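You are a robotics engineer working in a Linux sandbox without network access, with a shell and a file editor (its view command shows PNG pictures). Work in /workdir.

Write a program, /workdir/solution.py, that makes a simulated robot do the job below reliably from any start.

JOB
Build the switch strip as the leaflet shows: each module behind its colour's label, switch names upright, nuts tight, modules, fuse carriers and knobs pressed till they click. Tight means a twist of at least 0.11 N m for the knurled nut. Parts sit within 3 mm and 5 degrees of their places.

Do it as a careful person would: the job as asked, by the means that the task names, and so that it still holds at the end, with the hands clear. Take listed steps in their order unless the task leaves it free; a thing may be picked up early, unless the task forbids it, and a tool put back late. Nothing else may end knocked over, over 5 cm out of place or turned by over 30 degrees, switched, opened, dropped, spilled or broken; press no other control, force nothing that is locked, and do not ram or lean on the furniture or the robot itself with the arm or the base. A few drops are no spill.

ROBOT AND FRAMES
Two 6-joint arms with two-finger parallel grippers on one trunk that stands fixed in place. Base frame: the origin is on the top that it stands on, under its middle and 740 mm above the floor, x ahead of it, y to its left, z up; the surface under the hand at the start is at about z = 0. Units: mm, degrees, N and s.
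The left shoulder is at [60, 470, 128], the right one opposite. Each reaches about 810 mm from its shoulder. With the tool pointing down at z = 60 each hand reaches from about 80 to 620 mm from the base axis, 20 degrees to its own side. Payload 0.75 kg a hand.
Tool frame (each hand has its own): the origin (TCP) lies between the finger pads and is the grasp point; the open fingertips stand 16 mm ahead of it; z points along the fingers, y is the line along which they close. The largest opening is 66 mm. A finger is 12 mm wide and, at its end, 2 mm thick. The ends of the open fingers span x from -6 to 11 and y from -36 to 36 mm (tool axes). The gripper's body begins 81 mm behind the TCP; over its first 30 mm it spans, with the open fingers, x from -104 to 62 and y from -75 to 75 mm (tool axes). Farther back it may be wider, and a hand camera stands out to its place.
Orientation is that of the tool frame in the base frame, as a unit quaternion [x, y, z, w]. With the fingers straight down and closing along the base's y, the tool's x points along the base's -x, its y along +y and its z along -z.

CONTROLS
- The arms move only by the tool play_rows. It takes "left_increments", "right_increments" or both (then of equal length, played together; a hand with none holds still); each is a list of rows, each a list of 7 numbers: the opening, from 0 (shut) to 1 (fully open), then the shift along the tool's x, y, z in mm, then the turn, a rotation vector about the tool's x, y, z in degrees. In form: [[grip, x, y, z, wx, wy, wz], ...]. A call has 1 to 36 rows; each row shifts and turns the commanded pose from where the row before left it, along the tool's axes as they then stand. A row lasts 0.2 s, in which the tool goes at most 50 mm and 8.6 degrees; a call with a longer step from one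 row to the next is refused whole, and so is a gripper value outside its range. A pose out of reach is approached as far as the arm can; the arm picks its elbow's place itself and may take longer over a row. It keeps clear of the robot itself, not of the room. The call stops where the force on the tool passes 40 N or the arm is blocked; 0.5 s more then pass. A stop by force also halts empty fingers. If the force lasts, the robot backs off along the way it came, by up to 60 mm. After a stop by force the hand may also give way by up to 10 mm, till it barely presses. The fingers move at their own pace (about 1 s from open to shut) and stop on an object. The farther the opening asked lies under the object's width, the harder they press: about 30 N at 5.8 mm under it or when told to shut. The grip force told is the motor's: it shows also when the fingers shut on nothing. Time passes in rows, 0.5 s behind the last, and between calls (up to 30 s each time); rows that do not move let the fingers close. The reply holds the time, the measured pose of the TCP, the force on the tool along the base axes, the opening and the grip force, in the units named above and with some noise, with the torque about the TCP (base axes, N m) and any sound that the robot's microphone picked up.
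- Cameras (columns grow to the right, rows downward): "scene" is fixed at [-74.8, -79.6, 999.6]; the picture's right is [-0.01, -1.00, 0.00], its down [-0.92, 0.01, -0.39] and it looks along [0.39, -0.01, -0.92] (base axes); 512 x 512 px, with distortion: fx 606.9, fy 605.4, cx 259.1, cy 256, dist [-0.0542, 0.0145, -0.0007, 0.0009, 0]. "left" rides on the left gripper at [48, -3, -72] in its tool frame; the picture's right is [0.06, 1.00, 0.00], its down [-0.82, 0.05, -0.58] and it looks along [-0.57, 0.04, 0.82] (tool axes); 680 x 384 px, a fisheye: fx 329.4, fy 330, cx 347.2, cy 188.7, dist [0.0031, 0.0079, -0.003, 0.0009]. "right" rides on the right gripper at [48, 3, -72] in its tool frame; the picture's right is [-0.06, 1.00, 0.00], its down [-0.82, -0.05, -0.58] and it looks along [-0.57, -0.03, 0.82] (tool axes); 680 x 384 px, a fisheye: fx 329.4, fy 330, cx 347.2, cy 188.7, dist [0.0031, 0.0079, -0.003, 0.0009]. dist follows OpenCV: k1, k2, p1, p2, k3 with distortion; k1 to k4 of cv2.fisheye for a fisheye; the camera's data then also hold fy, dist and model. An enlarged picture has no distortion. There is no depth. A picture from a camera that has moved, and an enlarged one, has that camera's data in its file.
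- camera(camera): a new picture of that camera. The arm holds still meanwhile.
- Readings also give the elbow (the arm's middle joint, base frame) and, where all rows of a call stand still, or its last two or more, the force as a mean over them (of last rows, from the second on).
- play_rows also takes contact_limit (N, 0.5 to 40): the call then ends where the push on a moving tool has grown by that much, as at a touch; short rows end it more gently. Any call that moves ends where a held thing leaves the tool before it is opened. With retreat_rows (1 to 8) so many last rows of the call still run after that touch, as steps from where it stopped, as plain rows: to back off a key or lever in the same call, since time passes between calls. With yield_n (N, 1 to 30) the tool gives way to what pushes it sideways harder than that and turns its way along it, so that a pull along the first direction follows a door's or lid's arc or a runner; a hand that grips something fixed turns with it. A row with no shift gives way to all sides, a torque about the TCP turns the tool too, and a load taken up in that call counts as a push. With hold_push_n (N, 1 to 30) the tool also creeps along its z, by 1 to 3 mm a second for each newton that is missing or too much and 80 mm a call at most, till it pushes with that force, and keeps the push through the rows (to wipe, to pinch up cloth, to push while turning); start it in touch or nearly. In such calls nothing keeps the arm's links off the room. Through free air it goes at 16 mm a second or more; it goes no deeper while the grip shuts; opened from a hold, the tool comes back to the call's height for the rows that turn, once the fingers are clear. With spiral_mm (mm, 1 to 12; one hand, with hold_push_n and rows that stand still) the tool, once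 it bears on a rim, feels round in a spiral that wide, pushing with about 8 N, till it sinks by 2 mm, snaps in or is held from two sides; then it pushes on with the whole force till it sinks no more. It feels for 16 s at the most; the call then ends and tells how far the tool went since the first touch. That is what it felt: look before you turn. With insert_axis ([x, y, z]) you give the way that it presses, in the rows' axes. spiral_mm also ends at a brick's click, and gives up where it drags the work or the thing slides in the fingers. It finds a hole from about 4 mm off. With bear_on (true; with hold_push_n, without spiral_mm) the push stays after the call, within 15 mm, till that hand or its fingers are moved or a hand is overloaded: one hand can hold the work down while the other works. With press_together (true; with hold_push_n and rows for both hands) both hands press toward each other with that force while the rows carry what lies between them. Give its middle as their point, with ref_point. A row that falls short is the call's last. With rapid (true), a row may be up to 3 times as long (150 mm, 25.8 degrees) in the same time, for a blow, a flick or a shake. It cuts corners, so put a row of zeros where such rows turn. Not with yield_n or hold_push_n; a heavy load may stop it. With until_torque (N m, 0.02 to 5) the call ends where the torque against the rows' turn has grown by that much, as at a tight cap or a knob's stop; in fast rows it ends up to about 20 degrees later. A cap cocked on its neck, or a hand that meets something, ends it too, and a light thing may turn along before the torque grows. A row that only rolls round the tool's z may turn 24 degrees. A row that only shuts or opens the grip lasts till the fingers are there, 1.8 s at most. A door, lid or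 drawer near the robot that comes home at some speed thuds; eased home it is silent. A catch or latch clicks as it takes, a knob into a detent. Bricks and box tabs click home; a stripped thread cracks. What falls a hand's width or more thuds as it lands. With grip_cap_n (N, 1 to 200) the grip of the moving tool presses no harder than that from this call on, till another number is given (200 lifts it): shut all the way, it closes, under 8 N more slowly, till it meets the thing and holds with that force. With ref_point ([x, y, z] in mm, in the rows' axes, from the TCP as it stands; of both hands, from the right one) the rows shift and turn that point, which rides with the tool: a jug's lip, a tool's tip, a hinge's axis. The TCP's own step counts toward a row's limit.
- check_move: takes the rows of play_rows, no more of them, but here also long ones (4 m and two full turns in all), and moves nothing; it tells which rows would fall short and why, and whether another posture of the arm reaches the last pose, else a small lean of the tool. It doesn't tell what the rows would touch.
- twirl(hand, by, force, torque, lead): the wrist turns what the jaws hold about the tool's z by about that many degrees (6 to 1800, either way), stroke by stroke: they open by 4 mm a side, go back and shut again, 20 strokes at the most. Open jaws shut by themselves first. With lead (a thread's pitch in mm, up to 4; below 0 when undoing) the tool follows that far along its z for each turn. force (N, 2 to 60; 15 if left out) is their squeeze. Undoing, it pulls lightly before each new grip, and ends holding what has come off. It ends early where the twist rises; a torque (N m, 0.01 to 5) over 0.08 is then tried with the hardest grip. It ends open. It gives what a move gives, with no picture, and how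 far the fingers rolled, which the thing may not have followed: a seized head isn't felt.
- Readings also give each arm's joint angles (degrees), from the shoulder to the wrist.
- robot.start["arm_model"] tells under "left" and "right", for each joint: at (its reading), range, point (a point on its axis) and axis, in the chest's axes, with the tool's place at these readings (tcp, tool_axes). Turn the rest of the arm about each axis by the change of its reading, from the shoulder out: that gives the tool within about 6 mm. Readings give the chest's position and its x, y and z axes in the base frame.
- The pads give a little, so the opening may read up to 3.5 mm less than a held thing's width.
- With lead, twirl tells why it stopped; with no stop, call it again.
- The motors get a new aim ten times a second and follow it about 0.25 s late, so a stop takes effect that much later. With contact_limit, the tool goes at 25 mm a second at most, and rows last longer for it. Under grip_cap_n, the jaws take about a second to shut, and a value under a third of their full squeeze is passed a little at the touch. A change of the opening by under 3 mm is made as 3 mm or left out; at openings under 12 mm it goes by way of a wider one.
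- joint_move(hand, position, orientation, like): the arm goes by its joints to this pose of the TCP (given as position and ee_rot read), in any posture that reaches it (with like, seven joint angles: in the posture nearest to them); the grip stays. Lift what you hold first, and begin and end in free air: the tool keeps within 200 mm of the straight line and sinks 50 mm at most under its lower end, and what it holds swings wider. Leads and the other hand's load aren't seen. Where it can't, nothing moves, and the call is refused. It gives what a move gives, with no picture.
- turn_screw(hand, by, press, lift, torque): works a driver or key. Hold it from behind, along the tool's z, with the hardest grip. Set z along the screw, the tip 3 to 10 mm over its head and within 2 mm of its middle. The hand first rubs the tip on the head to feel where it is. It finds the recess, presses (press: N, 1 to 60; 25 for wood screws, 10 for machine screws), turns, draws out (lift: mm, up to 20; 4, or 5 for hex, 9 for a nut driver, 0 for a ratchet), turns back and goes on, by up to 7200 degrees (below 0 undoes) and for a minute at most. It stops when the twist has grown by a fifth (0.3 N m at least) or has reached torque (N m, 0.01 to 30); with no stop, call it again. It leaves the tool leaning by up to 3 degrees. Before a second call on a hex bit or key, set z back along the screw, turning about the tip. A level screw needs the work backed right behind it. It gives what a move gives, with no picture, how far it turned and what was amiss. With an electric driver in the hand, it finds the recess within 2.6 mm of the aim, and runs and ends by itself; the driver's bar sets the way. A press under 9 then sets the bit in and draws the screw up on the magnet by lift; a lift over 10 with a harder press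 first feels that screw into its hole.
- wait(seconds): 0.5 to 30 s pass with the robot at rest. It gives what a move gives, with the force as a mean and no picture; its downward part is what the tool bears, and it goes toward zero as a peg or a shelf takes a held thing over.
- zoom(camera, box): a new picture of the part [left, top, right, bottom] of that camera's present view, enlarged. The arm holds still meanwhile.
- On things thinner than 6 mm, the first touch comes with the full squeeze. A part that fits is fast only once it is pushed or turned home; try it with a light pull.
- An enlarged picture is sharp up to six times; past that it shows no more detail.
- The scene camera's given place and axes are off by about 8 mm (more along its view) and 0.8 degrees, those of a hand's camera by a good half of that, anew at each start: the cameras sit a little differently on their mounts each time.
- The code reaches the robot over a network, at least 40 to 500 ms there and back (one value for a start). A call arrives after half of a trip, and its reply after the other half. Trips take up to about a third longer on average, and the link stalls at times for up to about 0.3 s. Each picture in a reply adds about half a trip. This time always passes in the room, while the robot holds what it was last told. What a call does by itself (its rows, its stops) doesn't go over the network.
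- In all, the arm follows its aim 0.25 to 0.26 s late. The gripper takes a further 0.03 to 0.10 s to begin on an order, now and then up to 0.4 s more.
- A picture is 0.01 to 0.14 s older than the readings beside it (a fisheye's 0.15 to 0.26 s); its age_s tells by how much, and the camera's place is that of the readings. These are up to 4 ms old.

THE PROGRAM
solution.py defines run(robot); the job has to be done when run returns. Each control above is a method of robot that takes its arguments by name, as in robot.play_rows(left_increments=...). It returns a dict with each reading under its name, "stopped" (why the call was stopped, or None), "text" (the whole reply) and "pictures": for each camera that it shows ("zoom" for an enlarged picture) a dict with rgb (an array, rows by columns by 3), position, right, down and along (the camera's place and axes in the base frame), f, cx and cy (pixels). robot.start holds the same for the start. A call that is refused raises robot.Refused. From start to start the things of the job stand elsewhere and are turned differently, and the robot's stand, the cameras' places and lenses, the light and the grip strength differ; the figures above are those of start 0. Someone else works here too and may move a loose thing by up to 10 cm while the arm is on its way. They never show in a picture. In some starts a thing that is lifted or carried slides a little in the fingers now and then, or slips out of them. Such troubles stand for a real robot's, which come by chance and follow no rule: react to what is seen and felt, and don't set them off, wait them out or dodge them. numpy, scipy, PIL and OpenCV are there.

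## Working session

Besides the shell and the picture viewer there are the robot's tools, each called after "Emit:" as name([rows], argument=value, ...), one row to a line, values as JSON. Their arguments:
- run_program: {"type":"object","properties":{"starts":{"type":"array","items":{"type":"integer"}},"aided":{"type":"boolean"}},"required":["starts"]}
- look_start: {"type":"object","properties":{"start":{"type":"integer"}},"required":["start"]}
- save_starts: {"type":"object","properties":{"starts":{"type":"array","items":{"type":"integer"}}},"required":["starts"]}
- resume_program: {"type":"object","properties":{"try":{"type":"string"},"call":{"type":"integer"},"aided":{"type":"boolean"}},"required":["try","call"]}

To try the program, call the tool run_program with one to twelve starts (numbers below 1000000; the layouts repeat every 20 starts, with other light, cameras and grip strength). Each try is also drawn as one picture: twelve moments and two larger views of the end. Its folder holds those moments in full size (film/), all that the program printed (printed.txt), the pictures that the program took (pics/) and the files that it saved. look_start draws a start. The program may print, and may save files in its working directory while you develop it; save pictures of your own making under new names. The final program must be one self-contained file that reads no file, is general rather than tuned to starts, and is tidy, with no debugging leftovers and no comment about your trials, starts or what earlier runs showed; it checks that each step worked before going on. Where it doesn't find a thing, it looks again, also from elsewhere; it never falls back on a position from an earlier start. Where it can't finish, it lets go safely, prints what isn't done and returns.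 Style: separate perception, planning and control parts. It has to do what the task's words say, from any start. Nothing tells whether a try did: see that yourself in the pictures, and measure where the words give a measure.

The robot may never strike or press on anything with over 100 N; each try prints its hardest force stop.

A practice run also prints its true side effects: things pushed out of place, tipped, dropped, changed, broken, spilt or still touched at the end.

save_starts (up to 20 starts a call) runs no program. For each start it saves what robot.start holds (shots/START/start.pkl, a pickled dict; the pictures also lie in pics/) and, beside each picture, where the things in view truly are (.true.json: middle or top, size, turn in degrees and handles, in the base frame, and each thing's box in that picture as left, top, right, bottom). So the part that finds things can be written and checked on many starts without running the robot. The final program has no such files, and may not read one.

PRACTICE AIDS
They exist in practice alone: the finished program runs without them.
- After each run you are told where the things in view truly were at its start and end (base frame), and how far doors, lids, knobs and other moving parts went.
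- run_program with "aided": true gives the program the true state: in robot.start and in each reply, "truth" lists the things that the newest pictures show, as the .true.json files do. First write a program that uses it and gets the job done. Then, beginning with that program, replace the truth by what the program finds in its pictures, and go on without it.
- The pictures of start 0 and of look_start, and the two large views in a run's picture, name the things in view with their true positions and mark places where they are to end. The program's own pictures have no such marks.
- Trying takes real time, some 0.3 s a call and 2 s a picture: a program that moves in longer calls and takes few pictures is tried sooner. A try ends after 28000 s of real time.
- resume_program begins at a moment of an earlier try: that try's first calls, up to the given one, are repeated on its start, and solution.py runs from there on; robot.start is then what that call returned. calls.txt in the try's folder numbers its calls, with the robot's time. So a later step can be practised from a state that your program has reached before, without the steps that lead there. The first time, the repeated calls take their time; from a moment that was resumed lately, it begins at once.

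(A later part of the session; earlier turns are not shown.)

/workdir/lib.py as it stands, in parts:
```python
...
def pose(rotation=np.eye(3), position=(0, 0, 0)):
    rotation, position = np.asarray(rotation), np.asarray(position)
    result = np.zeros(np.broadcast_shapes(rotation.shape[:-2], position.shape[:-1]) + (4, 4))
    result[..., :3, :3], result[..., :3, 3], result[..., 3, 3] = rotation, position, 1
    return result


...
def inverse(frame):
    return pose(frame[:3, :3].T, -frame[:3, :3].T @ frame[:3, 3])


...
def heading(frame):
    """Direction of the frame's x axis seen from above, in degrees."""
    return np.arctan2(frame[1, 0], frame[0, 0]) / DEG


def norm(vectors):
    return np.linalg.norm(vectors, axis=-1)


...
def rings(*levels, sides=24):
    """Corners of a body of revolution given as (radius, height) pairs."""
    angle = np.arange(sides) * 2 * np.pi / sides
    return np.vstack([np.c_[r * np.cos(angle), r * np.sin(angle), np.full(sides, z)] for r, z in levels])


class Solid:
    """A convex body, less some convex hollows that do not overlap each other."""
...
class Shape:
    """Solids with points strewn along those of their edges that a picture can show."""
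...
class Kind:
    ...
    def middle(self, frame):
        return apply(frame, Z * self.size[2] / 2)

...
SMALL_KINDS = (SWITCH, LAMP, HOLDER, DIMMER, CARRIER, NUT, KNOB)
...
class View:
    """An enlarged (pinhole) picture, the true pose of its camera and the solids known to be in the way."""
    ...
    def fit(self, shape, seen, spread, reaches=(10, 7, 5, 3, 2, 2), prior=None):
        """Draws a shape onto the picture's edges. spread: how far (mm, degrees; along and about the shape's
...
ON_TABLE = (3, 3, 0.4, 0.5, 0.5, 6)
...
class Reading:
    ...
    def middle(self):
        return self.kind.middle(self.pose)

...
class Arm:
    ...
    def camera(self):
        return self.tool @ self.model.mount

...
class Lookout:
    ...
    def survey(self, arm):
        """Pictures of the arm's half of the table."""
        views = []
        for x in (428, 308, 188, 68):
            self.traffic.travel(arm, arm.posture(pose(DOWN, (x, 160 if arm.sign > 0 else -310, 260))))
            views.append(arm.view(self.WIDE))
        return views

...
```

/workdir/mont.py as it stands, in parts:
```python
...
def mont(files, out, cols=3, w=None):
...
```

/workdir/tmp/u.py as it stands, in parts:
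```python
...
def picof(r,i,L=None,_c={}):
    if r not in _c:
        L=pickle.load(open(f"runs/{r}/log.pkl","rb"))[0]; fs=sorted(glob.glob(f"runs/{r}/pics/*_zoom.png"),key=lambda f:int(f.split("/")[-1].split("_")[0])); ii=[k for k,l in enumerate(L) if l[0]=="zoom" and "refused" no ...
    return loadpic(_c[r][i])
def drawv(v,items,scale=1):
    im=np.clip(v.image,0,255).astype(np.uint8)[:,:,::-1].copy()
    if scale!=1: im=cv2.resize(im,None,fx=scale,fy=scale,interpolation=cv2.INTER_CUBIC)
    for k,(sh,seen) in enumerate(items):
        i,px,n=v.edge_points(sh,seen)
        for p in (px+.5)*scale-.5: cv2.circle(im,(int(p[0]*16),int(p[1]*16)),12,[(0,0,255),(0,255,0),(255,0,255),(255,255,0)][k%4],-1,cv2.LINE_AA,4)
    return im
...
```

Emit:
run_program(starts=[20,33], aided=true)

```text
start 20: the program ran to its end; ended at 215 s after 90 calls; force stops 0; side effects: none; picture: runs/017_start20/film.png
truly, at the start (base frame, mm): brass fascia middle [446.0, -132.0, 7.0], turned -89.0 degrees; red switch module middle [432.0, -339.0, 20.0], turned -100.0 degrees; yellow switch module middle [363.0, 101.0, 20.0], turned -115.0 degrees; blue switch module middle [139.0, 102.0, 20.0], turned -93.0 degrees; green switch module middle [254.0, 78.0, 20.0], turned -85.0 degrees; white pilot lamp middle [327.0, -411.0, 12.0], turned 113.0 degrees; orange fuse holder middle [284.0, 201.0, 12.0], turned 50.0 degrees; brown fuse holder middle [206.0, -229.0, 12.0], turned -44.0 degrees; black dimmer module middle [138.0, -285.0, 30.0], turned -119.0 degrees; teal dimmer module middle [415.0, 177.0, 12.0], turned -7.0 degrees; orange fuse carrier middle [311.0, -299.0, 14.0], turned -55.0 degrees; brown fuse carrier middle [298.0, -228.0, 14.0], turned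 -125.0 degrees; knurled nut middle [287.0, -6.0, 5.0], turned -113.0 degrees; knurled nut middle [293.0, -75.0, 5.0], turned -108.0 degrees; dimmer knob middle [292.0, -156.0, 9.0], turned -111.0 degrees; dimmer knob middle [231.0, 2.0, 9.0], turned -82.0 degrees
truly, at the end (base frame, mm): brass fascia middle [446.0, -132.0, 7.0], turned -89.0 degrees; red switch module middle [432.0, -339.0, 20.0], turned -100.0 degrees; yellow switch module middle [363.0, 101.0, 20.0], turned -115.0 degrees; blue switch module middle [139.0, 102.0, 20.0], turned -93.0 degrees; green switch module middle [254.0, 78.0, 20.0], turned -85.0 degrees; white pilot lamp middle [327.0, -411.0, 12.0], turned 113.0 degrees; orange fuse holder middle [284.0, 201.0, 12.0], turned 50.0 degrees; brown fuse holder middle [206.0, -229.0, 12.0], turned -44.0 degrees; black dimmer module middle [138.0, -285.0, 30.0], turned -119.0 degrees; teal dimmer module middle [415.0, 177.0, 12.0], turned -7.0 degrees; orange fuse carrier middle [311.0, -299.0, 14.0], turned -55.0 degrees; brown fuse carrier middle [298.0, -228.0, 14.0], turned -125.0 degrees; knurled nut middle [287.0, -6.0, 5.0], turned -113.0 degrees; knurled nut middle [293.0, -75.0, 5.0], turned -108.0 degrees; dimmer knob middle [292.0, -156.0, 9.0], turned -111.0 degrees; dimmer knob middle [231.0, 2.0, 9.0], turned -82.0 degrees
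19 things [-84, -56, 56, 84, 0, -28, 28, -130, 130]
16 things after 19 missing []
cpu 45 ..........

start 33: the program ran to its end; ended at 233 s after 88 calls; force stops 0; side effects: none; picture: runs/017_start33/film.png
truly, at the start (base frame, mm): brass fascia middle [410.0, -136.0, 7.0], turned -92.0 degrees; red switch module middle [343.0, -414.0, 20.0], turned -118.0 degrees; yellow switch module middle [345.0, 104.0, 12.0], turned -118.0 degrees; blue switch module middle [150.0, 178.0, 20.0], turned -115.0 degrees; green switch module middle [245.0, 84.0, 20.0], turned -107.0 degrees; white pilot lamp middle [120.0, -190.0, 12.0], turned -152.0 degrees; orange fuse holder middle [441.0, 152.0, 12.0], turned 57.0 degrees; brown fuse holder middle [379.0, -340.0, 12.0], turned -18.0 degrees; black dimmer module middle [232.0, -303.0, 30.0], turned -118.0 degrees; teal dimmer module middle [342.0, 174.0, 12.0], turned -164.0 degrees; orange fuse carrier middle [202.0, -218.0, 6.0], turned -38.0 degrees; brown fuse carrier middle [194.0, -88.0, 14.0], turned -106.0 degrees; knurled nut middle [225.0, -135.0, 5.0], turned -103.0 degrees; knurled nut middle [262.0, -90.0, 5.0], turned -108.0 degrees; dimmer knob middle [305.0, -215.0, 9.0], turned -85.0 degrees; dimmer knob middle [274.0, -138.0, 9.0], turned -69.0 degrees
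truly, at the end (base frame, mm): brass fascia middle [410.0, -136.0, 7.0], turned -92.0 degrees; red switch module middle [343.0, -414.0, 20.0], turned -118.0 degrees; yellow switch module middle [345.0, 104.0, 12.0], turned -118.0 degrees; blue switch module middle [150.0, 178.0, 20.0], turned -115.0 degrees; green switch module middle [245.0, 84.0, 20.0], turned -107.0 degrees; white pilot lamp middle [120.0, -190.0, 12.0], turned -152.0 degrees; orange fuse holder middle [441.0, 152.0, 12.0], turned 57.0 degrees; brown fuse holder middle [379.0, -340.0, 12.0], turned -18.0 degrees; black dimmer module middle [232.0, -303.0, 30.0], turned -118.0 degrees; teal dimmer module middle [342.0, 174.0, 12.0], turned -164.0 degrees; orange fuse carrier middle [202.0, -218.0, 6.0], turned -38.0 degrees; brown fuse carrier middle [194.0, -88.0, 14.0], turned -106.0 degrees; knurled nut middle [225.0, -135.0, 5.0], turned -103.0 degrees; knurled nut middle [262.0, -90.0, 5.0], turned -108.0 degrees; dimmer knob middle [305.0, -215.0, 9.0], turned -85.0 degrees; dimmer knob middle [274.0, -138.0, 9.0], turned -69.0 degrees
18 things [-84, -56, 56, 84, 0, -28, 28, -130, 130]
15 things after 18 missing ['brass knob at +130 mm']
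cpu 44 ..........
```

```bash
cd /workdir && cat > tmp/i1.py <<'E'
from tmp.u import *
from tmp.p2 import kindof
ims=[]
for r in sys.argv[1:]:
    L,N=pickle.load(open(f'runs/{r}/log.pkl','rb')); truth=pickle.load(open('tmp/survey.pkl','rb'))[int(r.split('start')[1])%20]['truth']
    print(r,[(n[1],round(n[2],2),n[3]) for n in N if n[1] in('leaflet','fascia')])
    for n in N:
        if n[1]!='inspect': continue
        i,_,side,cam,tool,white,mid,seen=n
        t=min(truth,key=lambda t:norm(mid[:2]-t['centre'][:2])); d=norm(mid[:2]-t['centre'][:2])
        near=[rs for rs in seen if norm([k for k in SMALL_KINDS if k.name==rs[0][0]][0].middle(rs[0][1])-mid)<22]
        v=View(picof(r,i),cam); K={k.name:k for k in SMALL_KINDS}
        im=drawv(v,[(K[rs[0][0]].shape,inverse(cam)@rs[0][1]) for rs in seen]); ims.append(im)
        s=''
        if near:
            al=sorted([(-sc,x[0][-6:],c) for x in near[0] for c,sc in x[3].items()]); s='%.2f '%near[0][0][2]+' '.join('%s %s %.0f,'%(c,k,-sc) for sc,k,c in al[:3])+' yaw %.0f/%.0f'%(heading(near[0][0][1]),t['yaw'])
        print(' ',i,side[0],t['name'] if d<20 else 'NONE',t['tilt'],'->',s)
mont(ims[-18:],'tmp/a.png',6,320)
E
python3 -m tmp.i1 017_start20 017_start33
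```

```text
017_start20 [('leaflet', 0.97, 157), ('fascia', 0.99, 446), ('fascia', 0.99, 456)]
  52 l orange fuse holder 90 -> 
  54 l orange fuse holder 90 -> 0.97 orange holder 136, brown holder 114, brown holder 88, yaw -137/50
  56 l NONE 90 -> 
  58 l teal dimmer module 90 -> 0.77 teal dimmer 99, teal dimmer 50, brown holder 13, yaw -179/-7
  60 l blue switch module 0 -> 0.76 blue switch 128, green switch 70, red switch 70, yaw -94/-93
  62 l yellow switch module 0 -> 0.78 yellow switch 126, blue switch 76, green switch 76, yaw -116/-115
  64 l green switch module 0 -> 0.82 green switch 143, blue switch 87, red switch 87, yaw -86/-85
  66 l dimmer knob 0 -> 0.89 brass knob 43, brass knob 37, yaw -180/-82
  68 l knurled nut 0 -> 0.76 steel nut 63, yaw -0/-113
  70 l knurled nut 0 -> 0.73 steel nut 67, yaw 1/-108
  75 r dimmer knob 0 -> 0.80 brass knob 37, brass knob 25, yaw 178/-111
  77 r brown fuse carrier 0 -> 0.87 brown arrier 64, brown arrier 24, orange arrier 24, yaw 54/-125
  79 r brown fuse holder 90 -> 0.88 brown holder 110, orange holder 92, white t lamp 92, yaw 144/-44
  81 r black dimmer module 0 -> 0.85 black dimmer 117, brown holder 31, orange holder 31, yaw 60/-119
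  83 r orange fuse carrier 0 -> 0.94 orange arrier 62, brown arrier 20, orange arrier 20, yaw 124/-55
  85 r NONE 0 -> 
  87 r red switch module 0 -> 0.87 red switch 157, blue switch 101, green switch 101, yaw -101/-100
  89 r white pilot lamp 90 -> 0.87 white t lamp 136, brown holder 69, brown holder 65, yaw -71/113
017_start33 [('leaflet', 0.96, 161), ('fascia', 0.99, 321), ('fascia', 0.99, 437)]
  52 l blue switch module 0 -> 0.72 blue switch 119, green switch 57, red switch 57, yaw -115/-115
  54 l teal dimmer module 90 -> 0.77 teal dimmer 118, teal dimmer 71, brown holder 22, yaw -40/-164
  56 l orange fuse holder 90 -> 0.98 orange holder 136, brown holder 85, brown holder 85, yaw -121/57
  58 l NONE 90 -> 
  60 l NONE 90 -> 
  62 l yellow switch module 90 -> 0.81 yellow switch 119, brown holder 87, brown holder 71, yaw -129/-118
  64 l green switch module 0 -> 0.81 green switch 147, blue switch 83, red switch 83, yaw -107/-107
  66 l brown fuse carrier 0 -> 0.78 brown arrier 66, brown arrier 16, orange arrier 16, yaw 74/-106
  68 l knurled nut 0 -> 0.75 steel nut 60, yaw 1/-108
  73 r knurled nut 0 -> 0.72 steel nut 68, yaw -0/-103
  75 r dimmer knob 0 -> 0.47 brass knob 43, brass knob 37, yaw 1/-69
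  77 r white pilot lamp 90 -> 0.83 white t lamp 125, brown holder 59, brown holder 57, yaw -56/-152
  79 r dimmer knob 0 -> 
  81 r orange fuse carrier 90 -> 0.76 orange arrier 62, orange arrier 58, brown arrier -40, yaw 153/-38
  83 r black dimmer module 0 -> 0.81 black dimmer 127, brown holder 29, orange holder 29, yaw 61/-118
  85 r brown fuse holder 90 -> 0.96 brown holder 133, orange holder 105, white t lamp 86, yaw 172/-18
  87 r red switch module 0 -> 0.78 red switch 147, blue switch 85, green switch 85, yaw -118/-118
```

View /workdir/tmp/a.png

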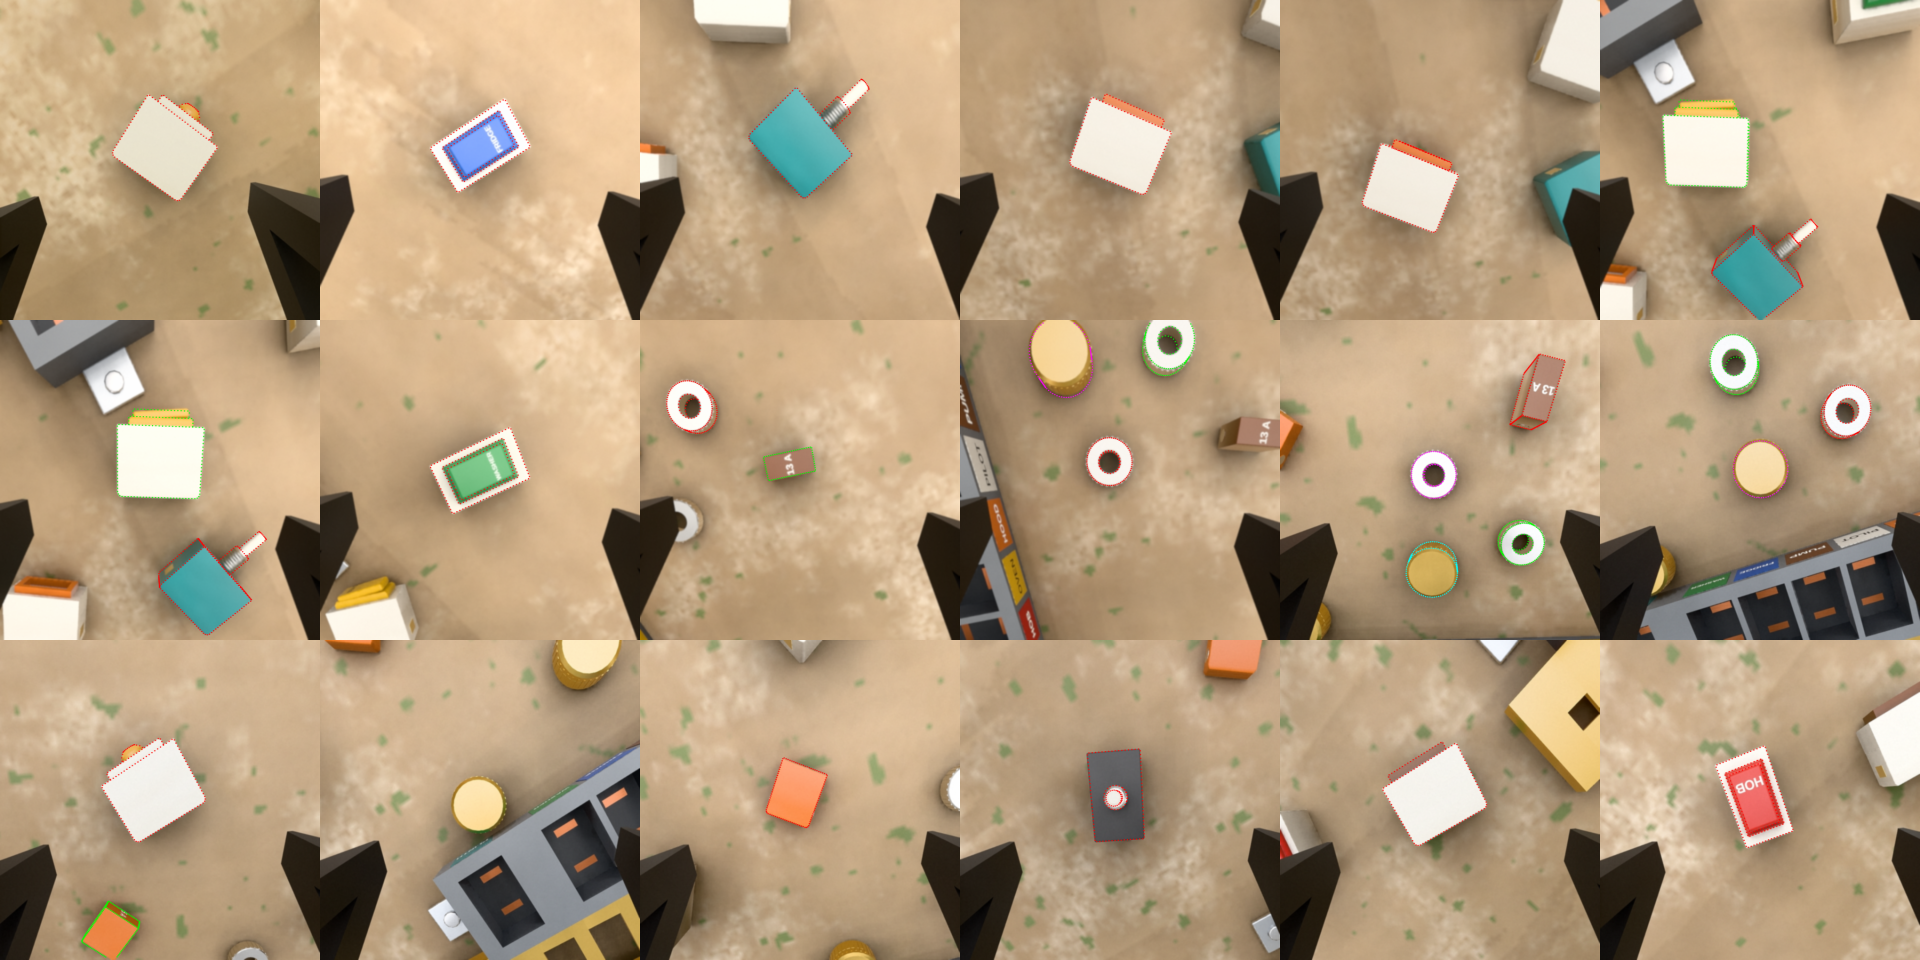

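```bash
cd /workdir && python3 - <<'E'
from tmp.u import *
ims=[]
for r,i,c,h in (('017_start33',75,(340,315),90),('017_start33',79,(340,345),90),('017_start33',79,(555,70),90),('017_start33',68,(215,85),90),('017_start33',81,(335,325),90),('017_start33',77,(240,605),75),('017_start33',68,(600,240),80),('017_start33',73,(325,530),90)):
    im=picof(r,i)['rgb'][max(c[1]-h,0):c[1]+h,c[0]-h:c[0]+h,::-1]; ims.append(cv2.resize(im,(450,450),interpolation=cv2.INTER_CUBIC))
mont(ims,'tmp/a.png',4,450)
E
```

```text
(no output)
```

View /workdir/tmp/a.png

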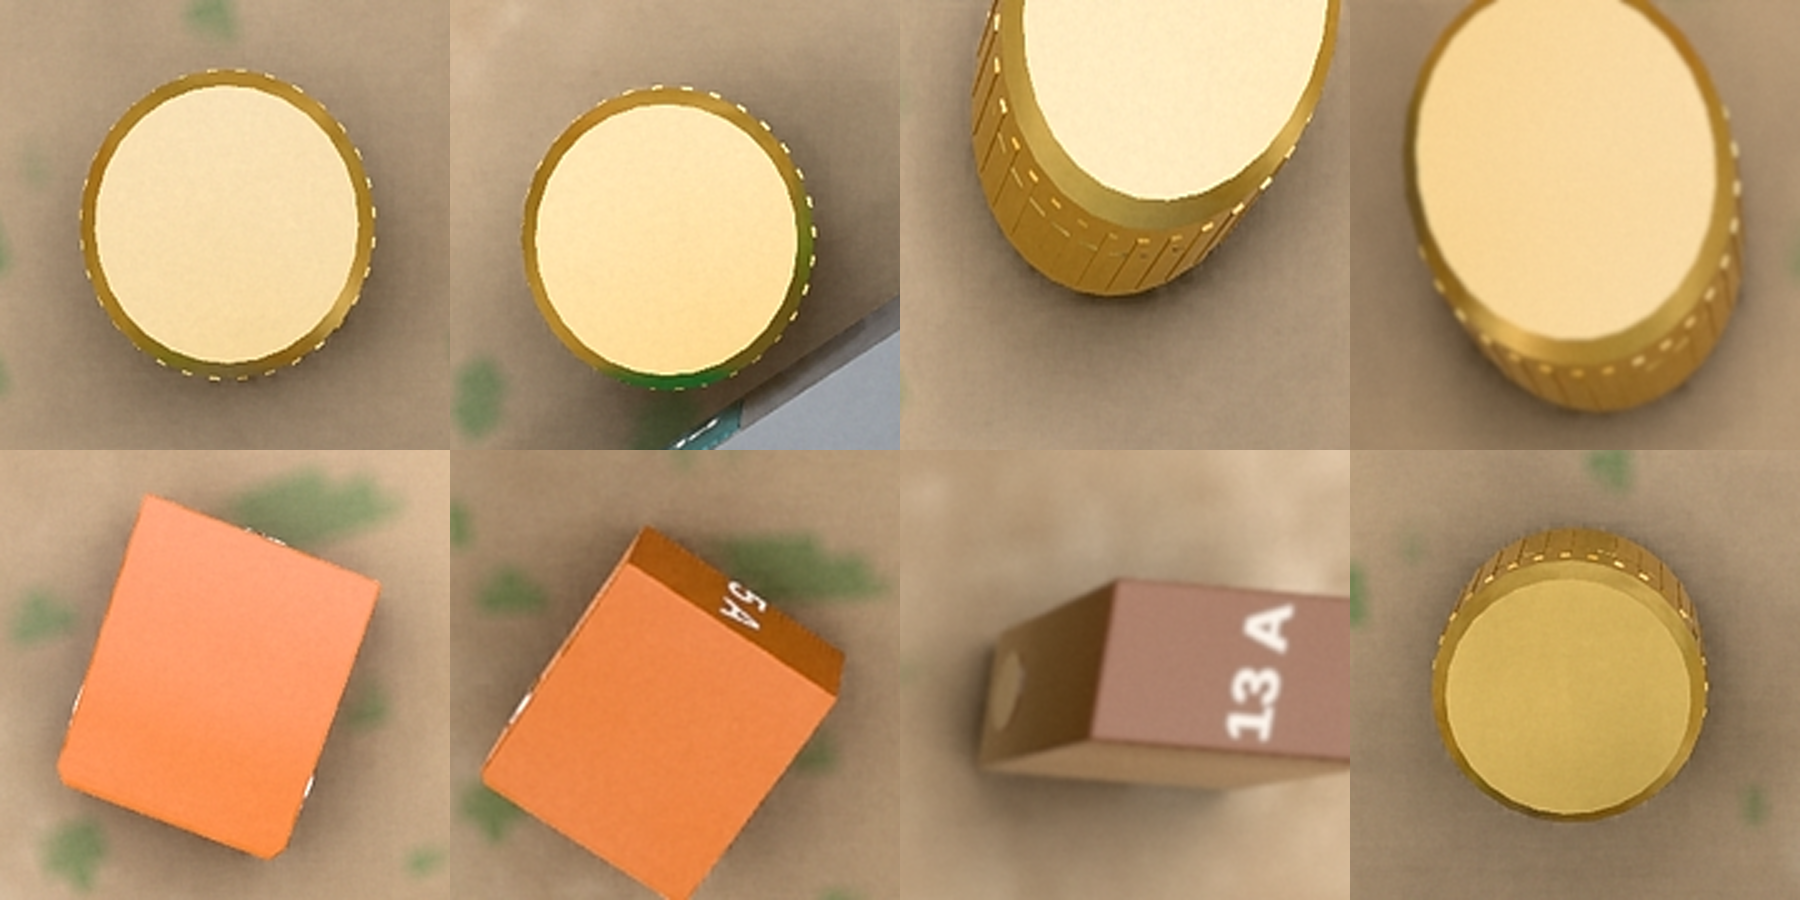

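```bash
cd /workdir && python3 - <<'E'
from tmp.u import *
from tmp.p2 import kindof
obs=[]
for r in ('017_start20','017_start33'):
    L,N=pickle.load(open(f'runs/{r}/log.pkl','rb'))
    for n in N:
        if n[1]=='inspect':
            for rs in n[-1]:
                if rs[0][0]=='knob': obs.append((View(picof(r,n[0]),n[3]),rs[0][1]))
print(len(obs))
for R,r2,z1 in itertools.product((12.9,13.1,13.3),(11.2,11.5,11.8),(15.5,16,16.5)):
    sh=Shape([Solid(rings((R,0),(R,z1),(r2,18)),crease=25)],1.0); sh2=Shape([Solid(rings((R,0),(R,z1),(r2,18)),crease=25)],1.0,shows=lambda p:abs(p[2]-z1)>.01 )
    o=[]
    for s in (sh,sh2):
      ms=[v.fit(s,inverse(v.camera)@pose(position=P[:3,3]*(1,1,0)),ON_TABLE,(6,4,3,2)) for v,P in obs]
      o+=['%.2f %.2f z %.2f'%(np.mean([m.support for m in ms]),np.min([m.support for m in ms]),np.mean([(v.camera@m.seen)[2,3] for m,(v,P) in zip(ms,obs)]))]
    print(R,r2,z1,o)
E
```

```text
6
12.9 11.2 15.5 ['0.43 0.38 z 0.04', '0.37 0.30 z 0.01']
12.9 11.2 16 ['0.44 0.41 z 0.04', '0.37 0.30 z 0.01']
12.9 11.2 16.5 ['0.45 0.43 z 0.04', '0.37 0.30 z 0.01']
12.9 11.5 15.5 ['0.49 0.46 z 0.02', '0.44 0.37 z 0.02']
12.9 11.5 16 ['0.49 0.47 z 0.01', '0.45 0.37 z 0.02']
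12.9 11.5 16.5 ['0.50 0.46 z 0.01', '0.44 0.37 z 0.02']
12.9 11.8 15.5 ['0.54 0.46 z 0.08', '0.63 0.58 z 0.09']
12.9 11.8 16 ['0.53 0.46 z 0.08', '0.63 0.58 z 0.09']
12.9 11.8 16.5 ['0.51 0.42 z 0.06', '0.63 0.58 z 0.08']
13.1 11.2 15.5 ['0.42 0.39 z 0.01', '0.36 0.30 z 0.01']
13.1 11.2 16 ['0.42 0.40 z -0.01', '0.36 0.30 z 0.00']
13.1 11.2 16.5 ['0.41 0.26 z 0.01', '0.36 0.30 z 0.01']
13.1 11.5 15.5 ['0.47 0.41 z 0.00', '0.44 0.37 z 0.01']
13.1 11.5 16 ['0.48 0.42 z 0.02', '0.44 0.37 z 0.01']
13.1 11.5 16.5 ['0.48 0.41 z -0.00', '0.44 0.37 z 0.01']
13.1 11.8 15.5 ['0.56 0.42 z 0.10', '0.67 0.58 z 0.08']
13.1 11.8 16 ['0.56 0.45 z 0.06', '0.67 0.58 z 0.08']
13.1 11.8 16.5 ['0.57 0.51 z 0.07', '0.67 0.58 z 0.08']
13.3 11.2 15.5 ['0.39 0.26 z 0.02', '0.36 0.30 z -0.00']
13.3 11.2 16 ['0.40 0.30 z 0.04', '0.36 0.30 z 0.00']
13.3 11.2 16.5 ['0.42 0.35 z 0.07', '0.37 0.30 z 0.01']
13.3 11.5 15.5 ['0.46 0.41 z 0.04', '0.43 0.37 z 0.02']
13.3 11.5 16 ['0.45 0.36 z 0.07', '0.42 0.37 z 0.02']
13.3 11.5 16.5 ['0.46 0.41 z 0.08', '0.43 0.37 z 0.02']
13.3 11.8 15.5 ['0.63 0.53 z 0.14', '0.68 0.58 z 0.07']
13.3 11.8 16 ['0.66 0.50 z 0.22', '0.68 0.58 z 0.07']
13.3 11.8 16.5 ['0.71 0.54 z 0.31', '0.68 0.58 z 0.08']
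```

```bash
cd /workdir && python3 - <<'E'
from tmp.u import *
obs=[]
for r in ('017_start20','017_start33'):
    L,N=pickle.load(open(f'runs/{r}/log.pkl','rb'))
    for n in N:
        if n[1]=='inspect':
            for rs in n[-1]:
                if rs[0][0]=='knob': obs.append((View(picof(r,n[0]),n[3]),rs[0][1]))
for R,r2,z1 in itertools.product((13.1,13.3,13.5),(11.9,12.05,12.2),(16.5,17)):
    sh=Shape([Solid(rings((R,0),(R,z1),(r2,18),sides=36),crease=25)],2.0); sh2=Shape([Solid(rings((R,0),(R,z1),(r2,18),sides=36),crease=25)],2.0,shows=lambda p:abs(p[2]-z1)>.01 )
    o=[]
    for s in (sh,sh2):
      ms=[v.fit(s,inverse(v.camera)@pose(position=P[:3,3]*(1,1,0)),ON_TABLE,(6,4,3,2)) for v,P in obs]
      o+=['%.2f %.2f z %.2f'%(np.mean([m.support for m in ms]),np.min([m.support for m in ms]),np.mean([(v.camera@m.seen)[2,3] for m,(v,P) in zip(ms,obs)]))]
    print(R,r2,z1,o)
E
```

```text
13.1 11.9 16.5 ['0.67 0.55 z 0.17', '0.87 0.75 z 0.16']
13.1 11.9 17 ['0.67 0.48 z 0.16', '0.88 0.76 z 0.16']
13.1 12.05 16.5 ['0.62 0.42 z -0.06', '0.91 0.79 z -0.13']
13.1 12.05 17 ['0.65 0.47 z -0.06', '0.91 0.79 z -0.12']
13.1 12.2 16.5 ['0.51 0.41 z 0.02', '0.64 0.38 z -0.04']
13.1 12.2 17 ['0.53 0.43 z 0.03', '0.64 0.40 z -0.04']
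13.3 11.9 16.5 ['0.73 0.41 z 0.15', '0.90 0.84 z 0.19']
13.3 11.9 17 ['0.81 0.49 z 0.19', '0.90 0.82 z 0.17']
13.3 12.05 16.5 ['0.72 0.43 z -0.08', '0.93 0.86 z -0.13']
13.3 12.05 17 ['0.72 0.41 z -0.07', '0.93 0.86 z -0.14']
13.3 12.2 16.5 ['0.63 0.43 z -0.04', '0.71 0.67 z -0.06']
13.3 12.2 17 ['0.64 0.41 z -0.04', '0.71 0.67 z -0.05']
13.5 11.9 16.5 ['0.78 0.48 z 0.13', '0.89 0.79 z 0.16']
13.5 11.9 17 ['0.78 0.46 z 0.05', '0.90 0.81 z 0.15']
13.5 12.05 16.5 ['0.76 0.47 z -0.09', '0.93 0.86 z -0.14']
13.5 12.05 17 ['0.81 0.45 z -0.12', '0.93 0.84 z -0.14']
13.5 12.2 16.5 ['0.69 0.47 z -0.06', '0.73 0.67 z -0.04']
13.5 12.2 17 ['0.71 0.45 z -0.06', '0.72 0.67 z -0.04']
```

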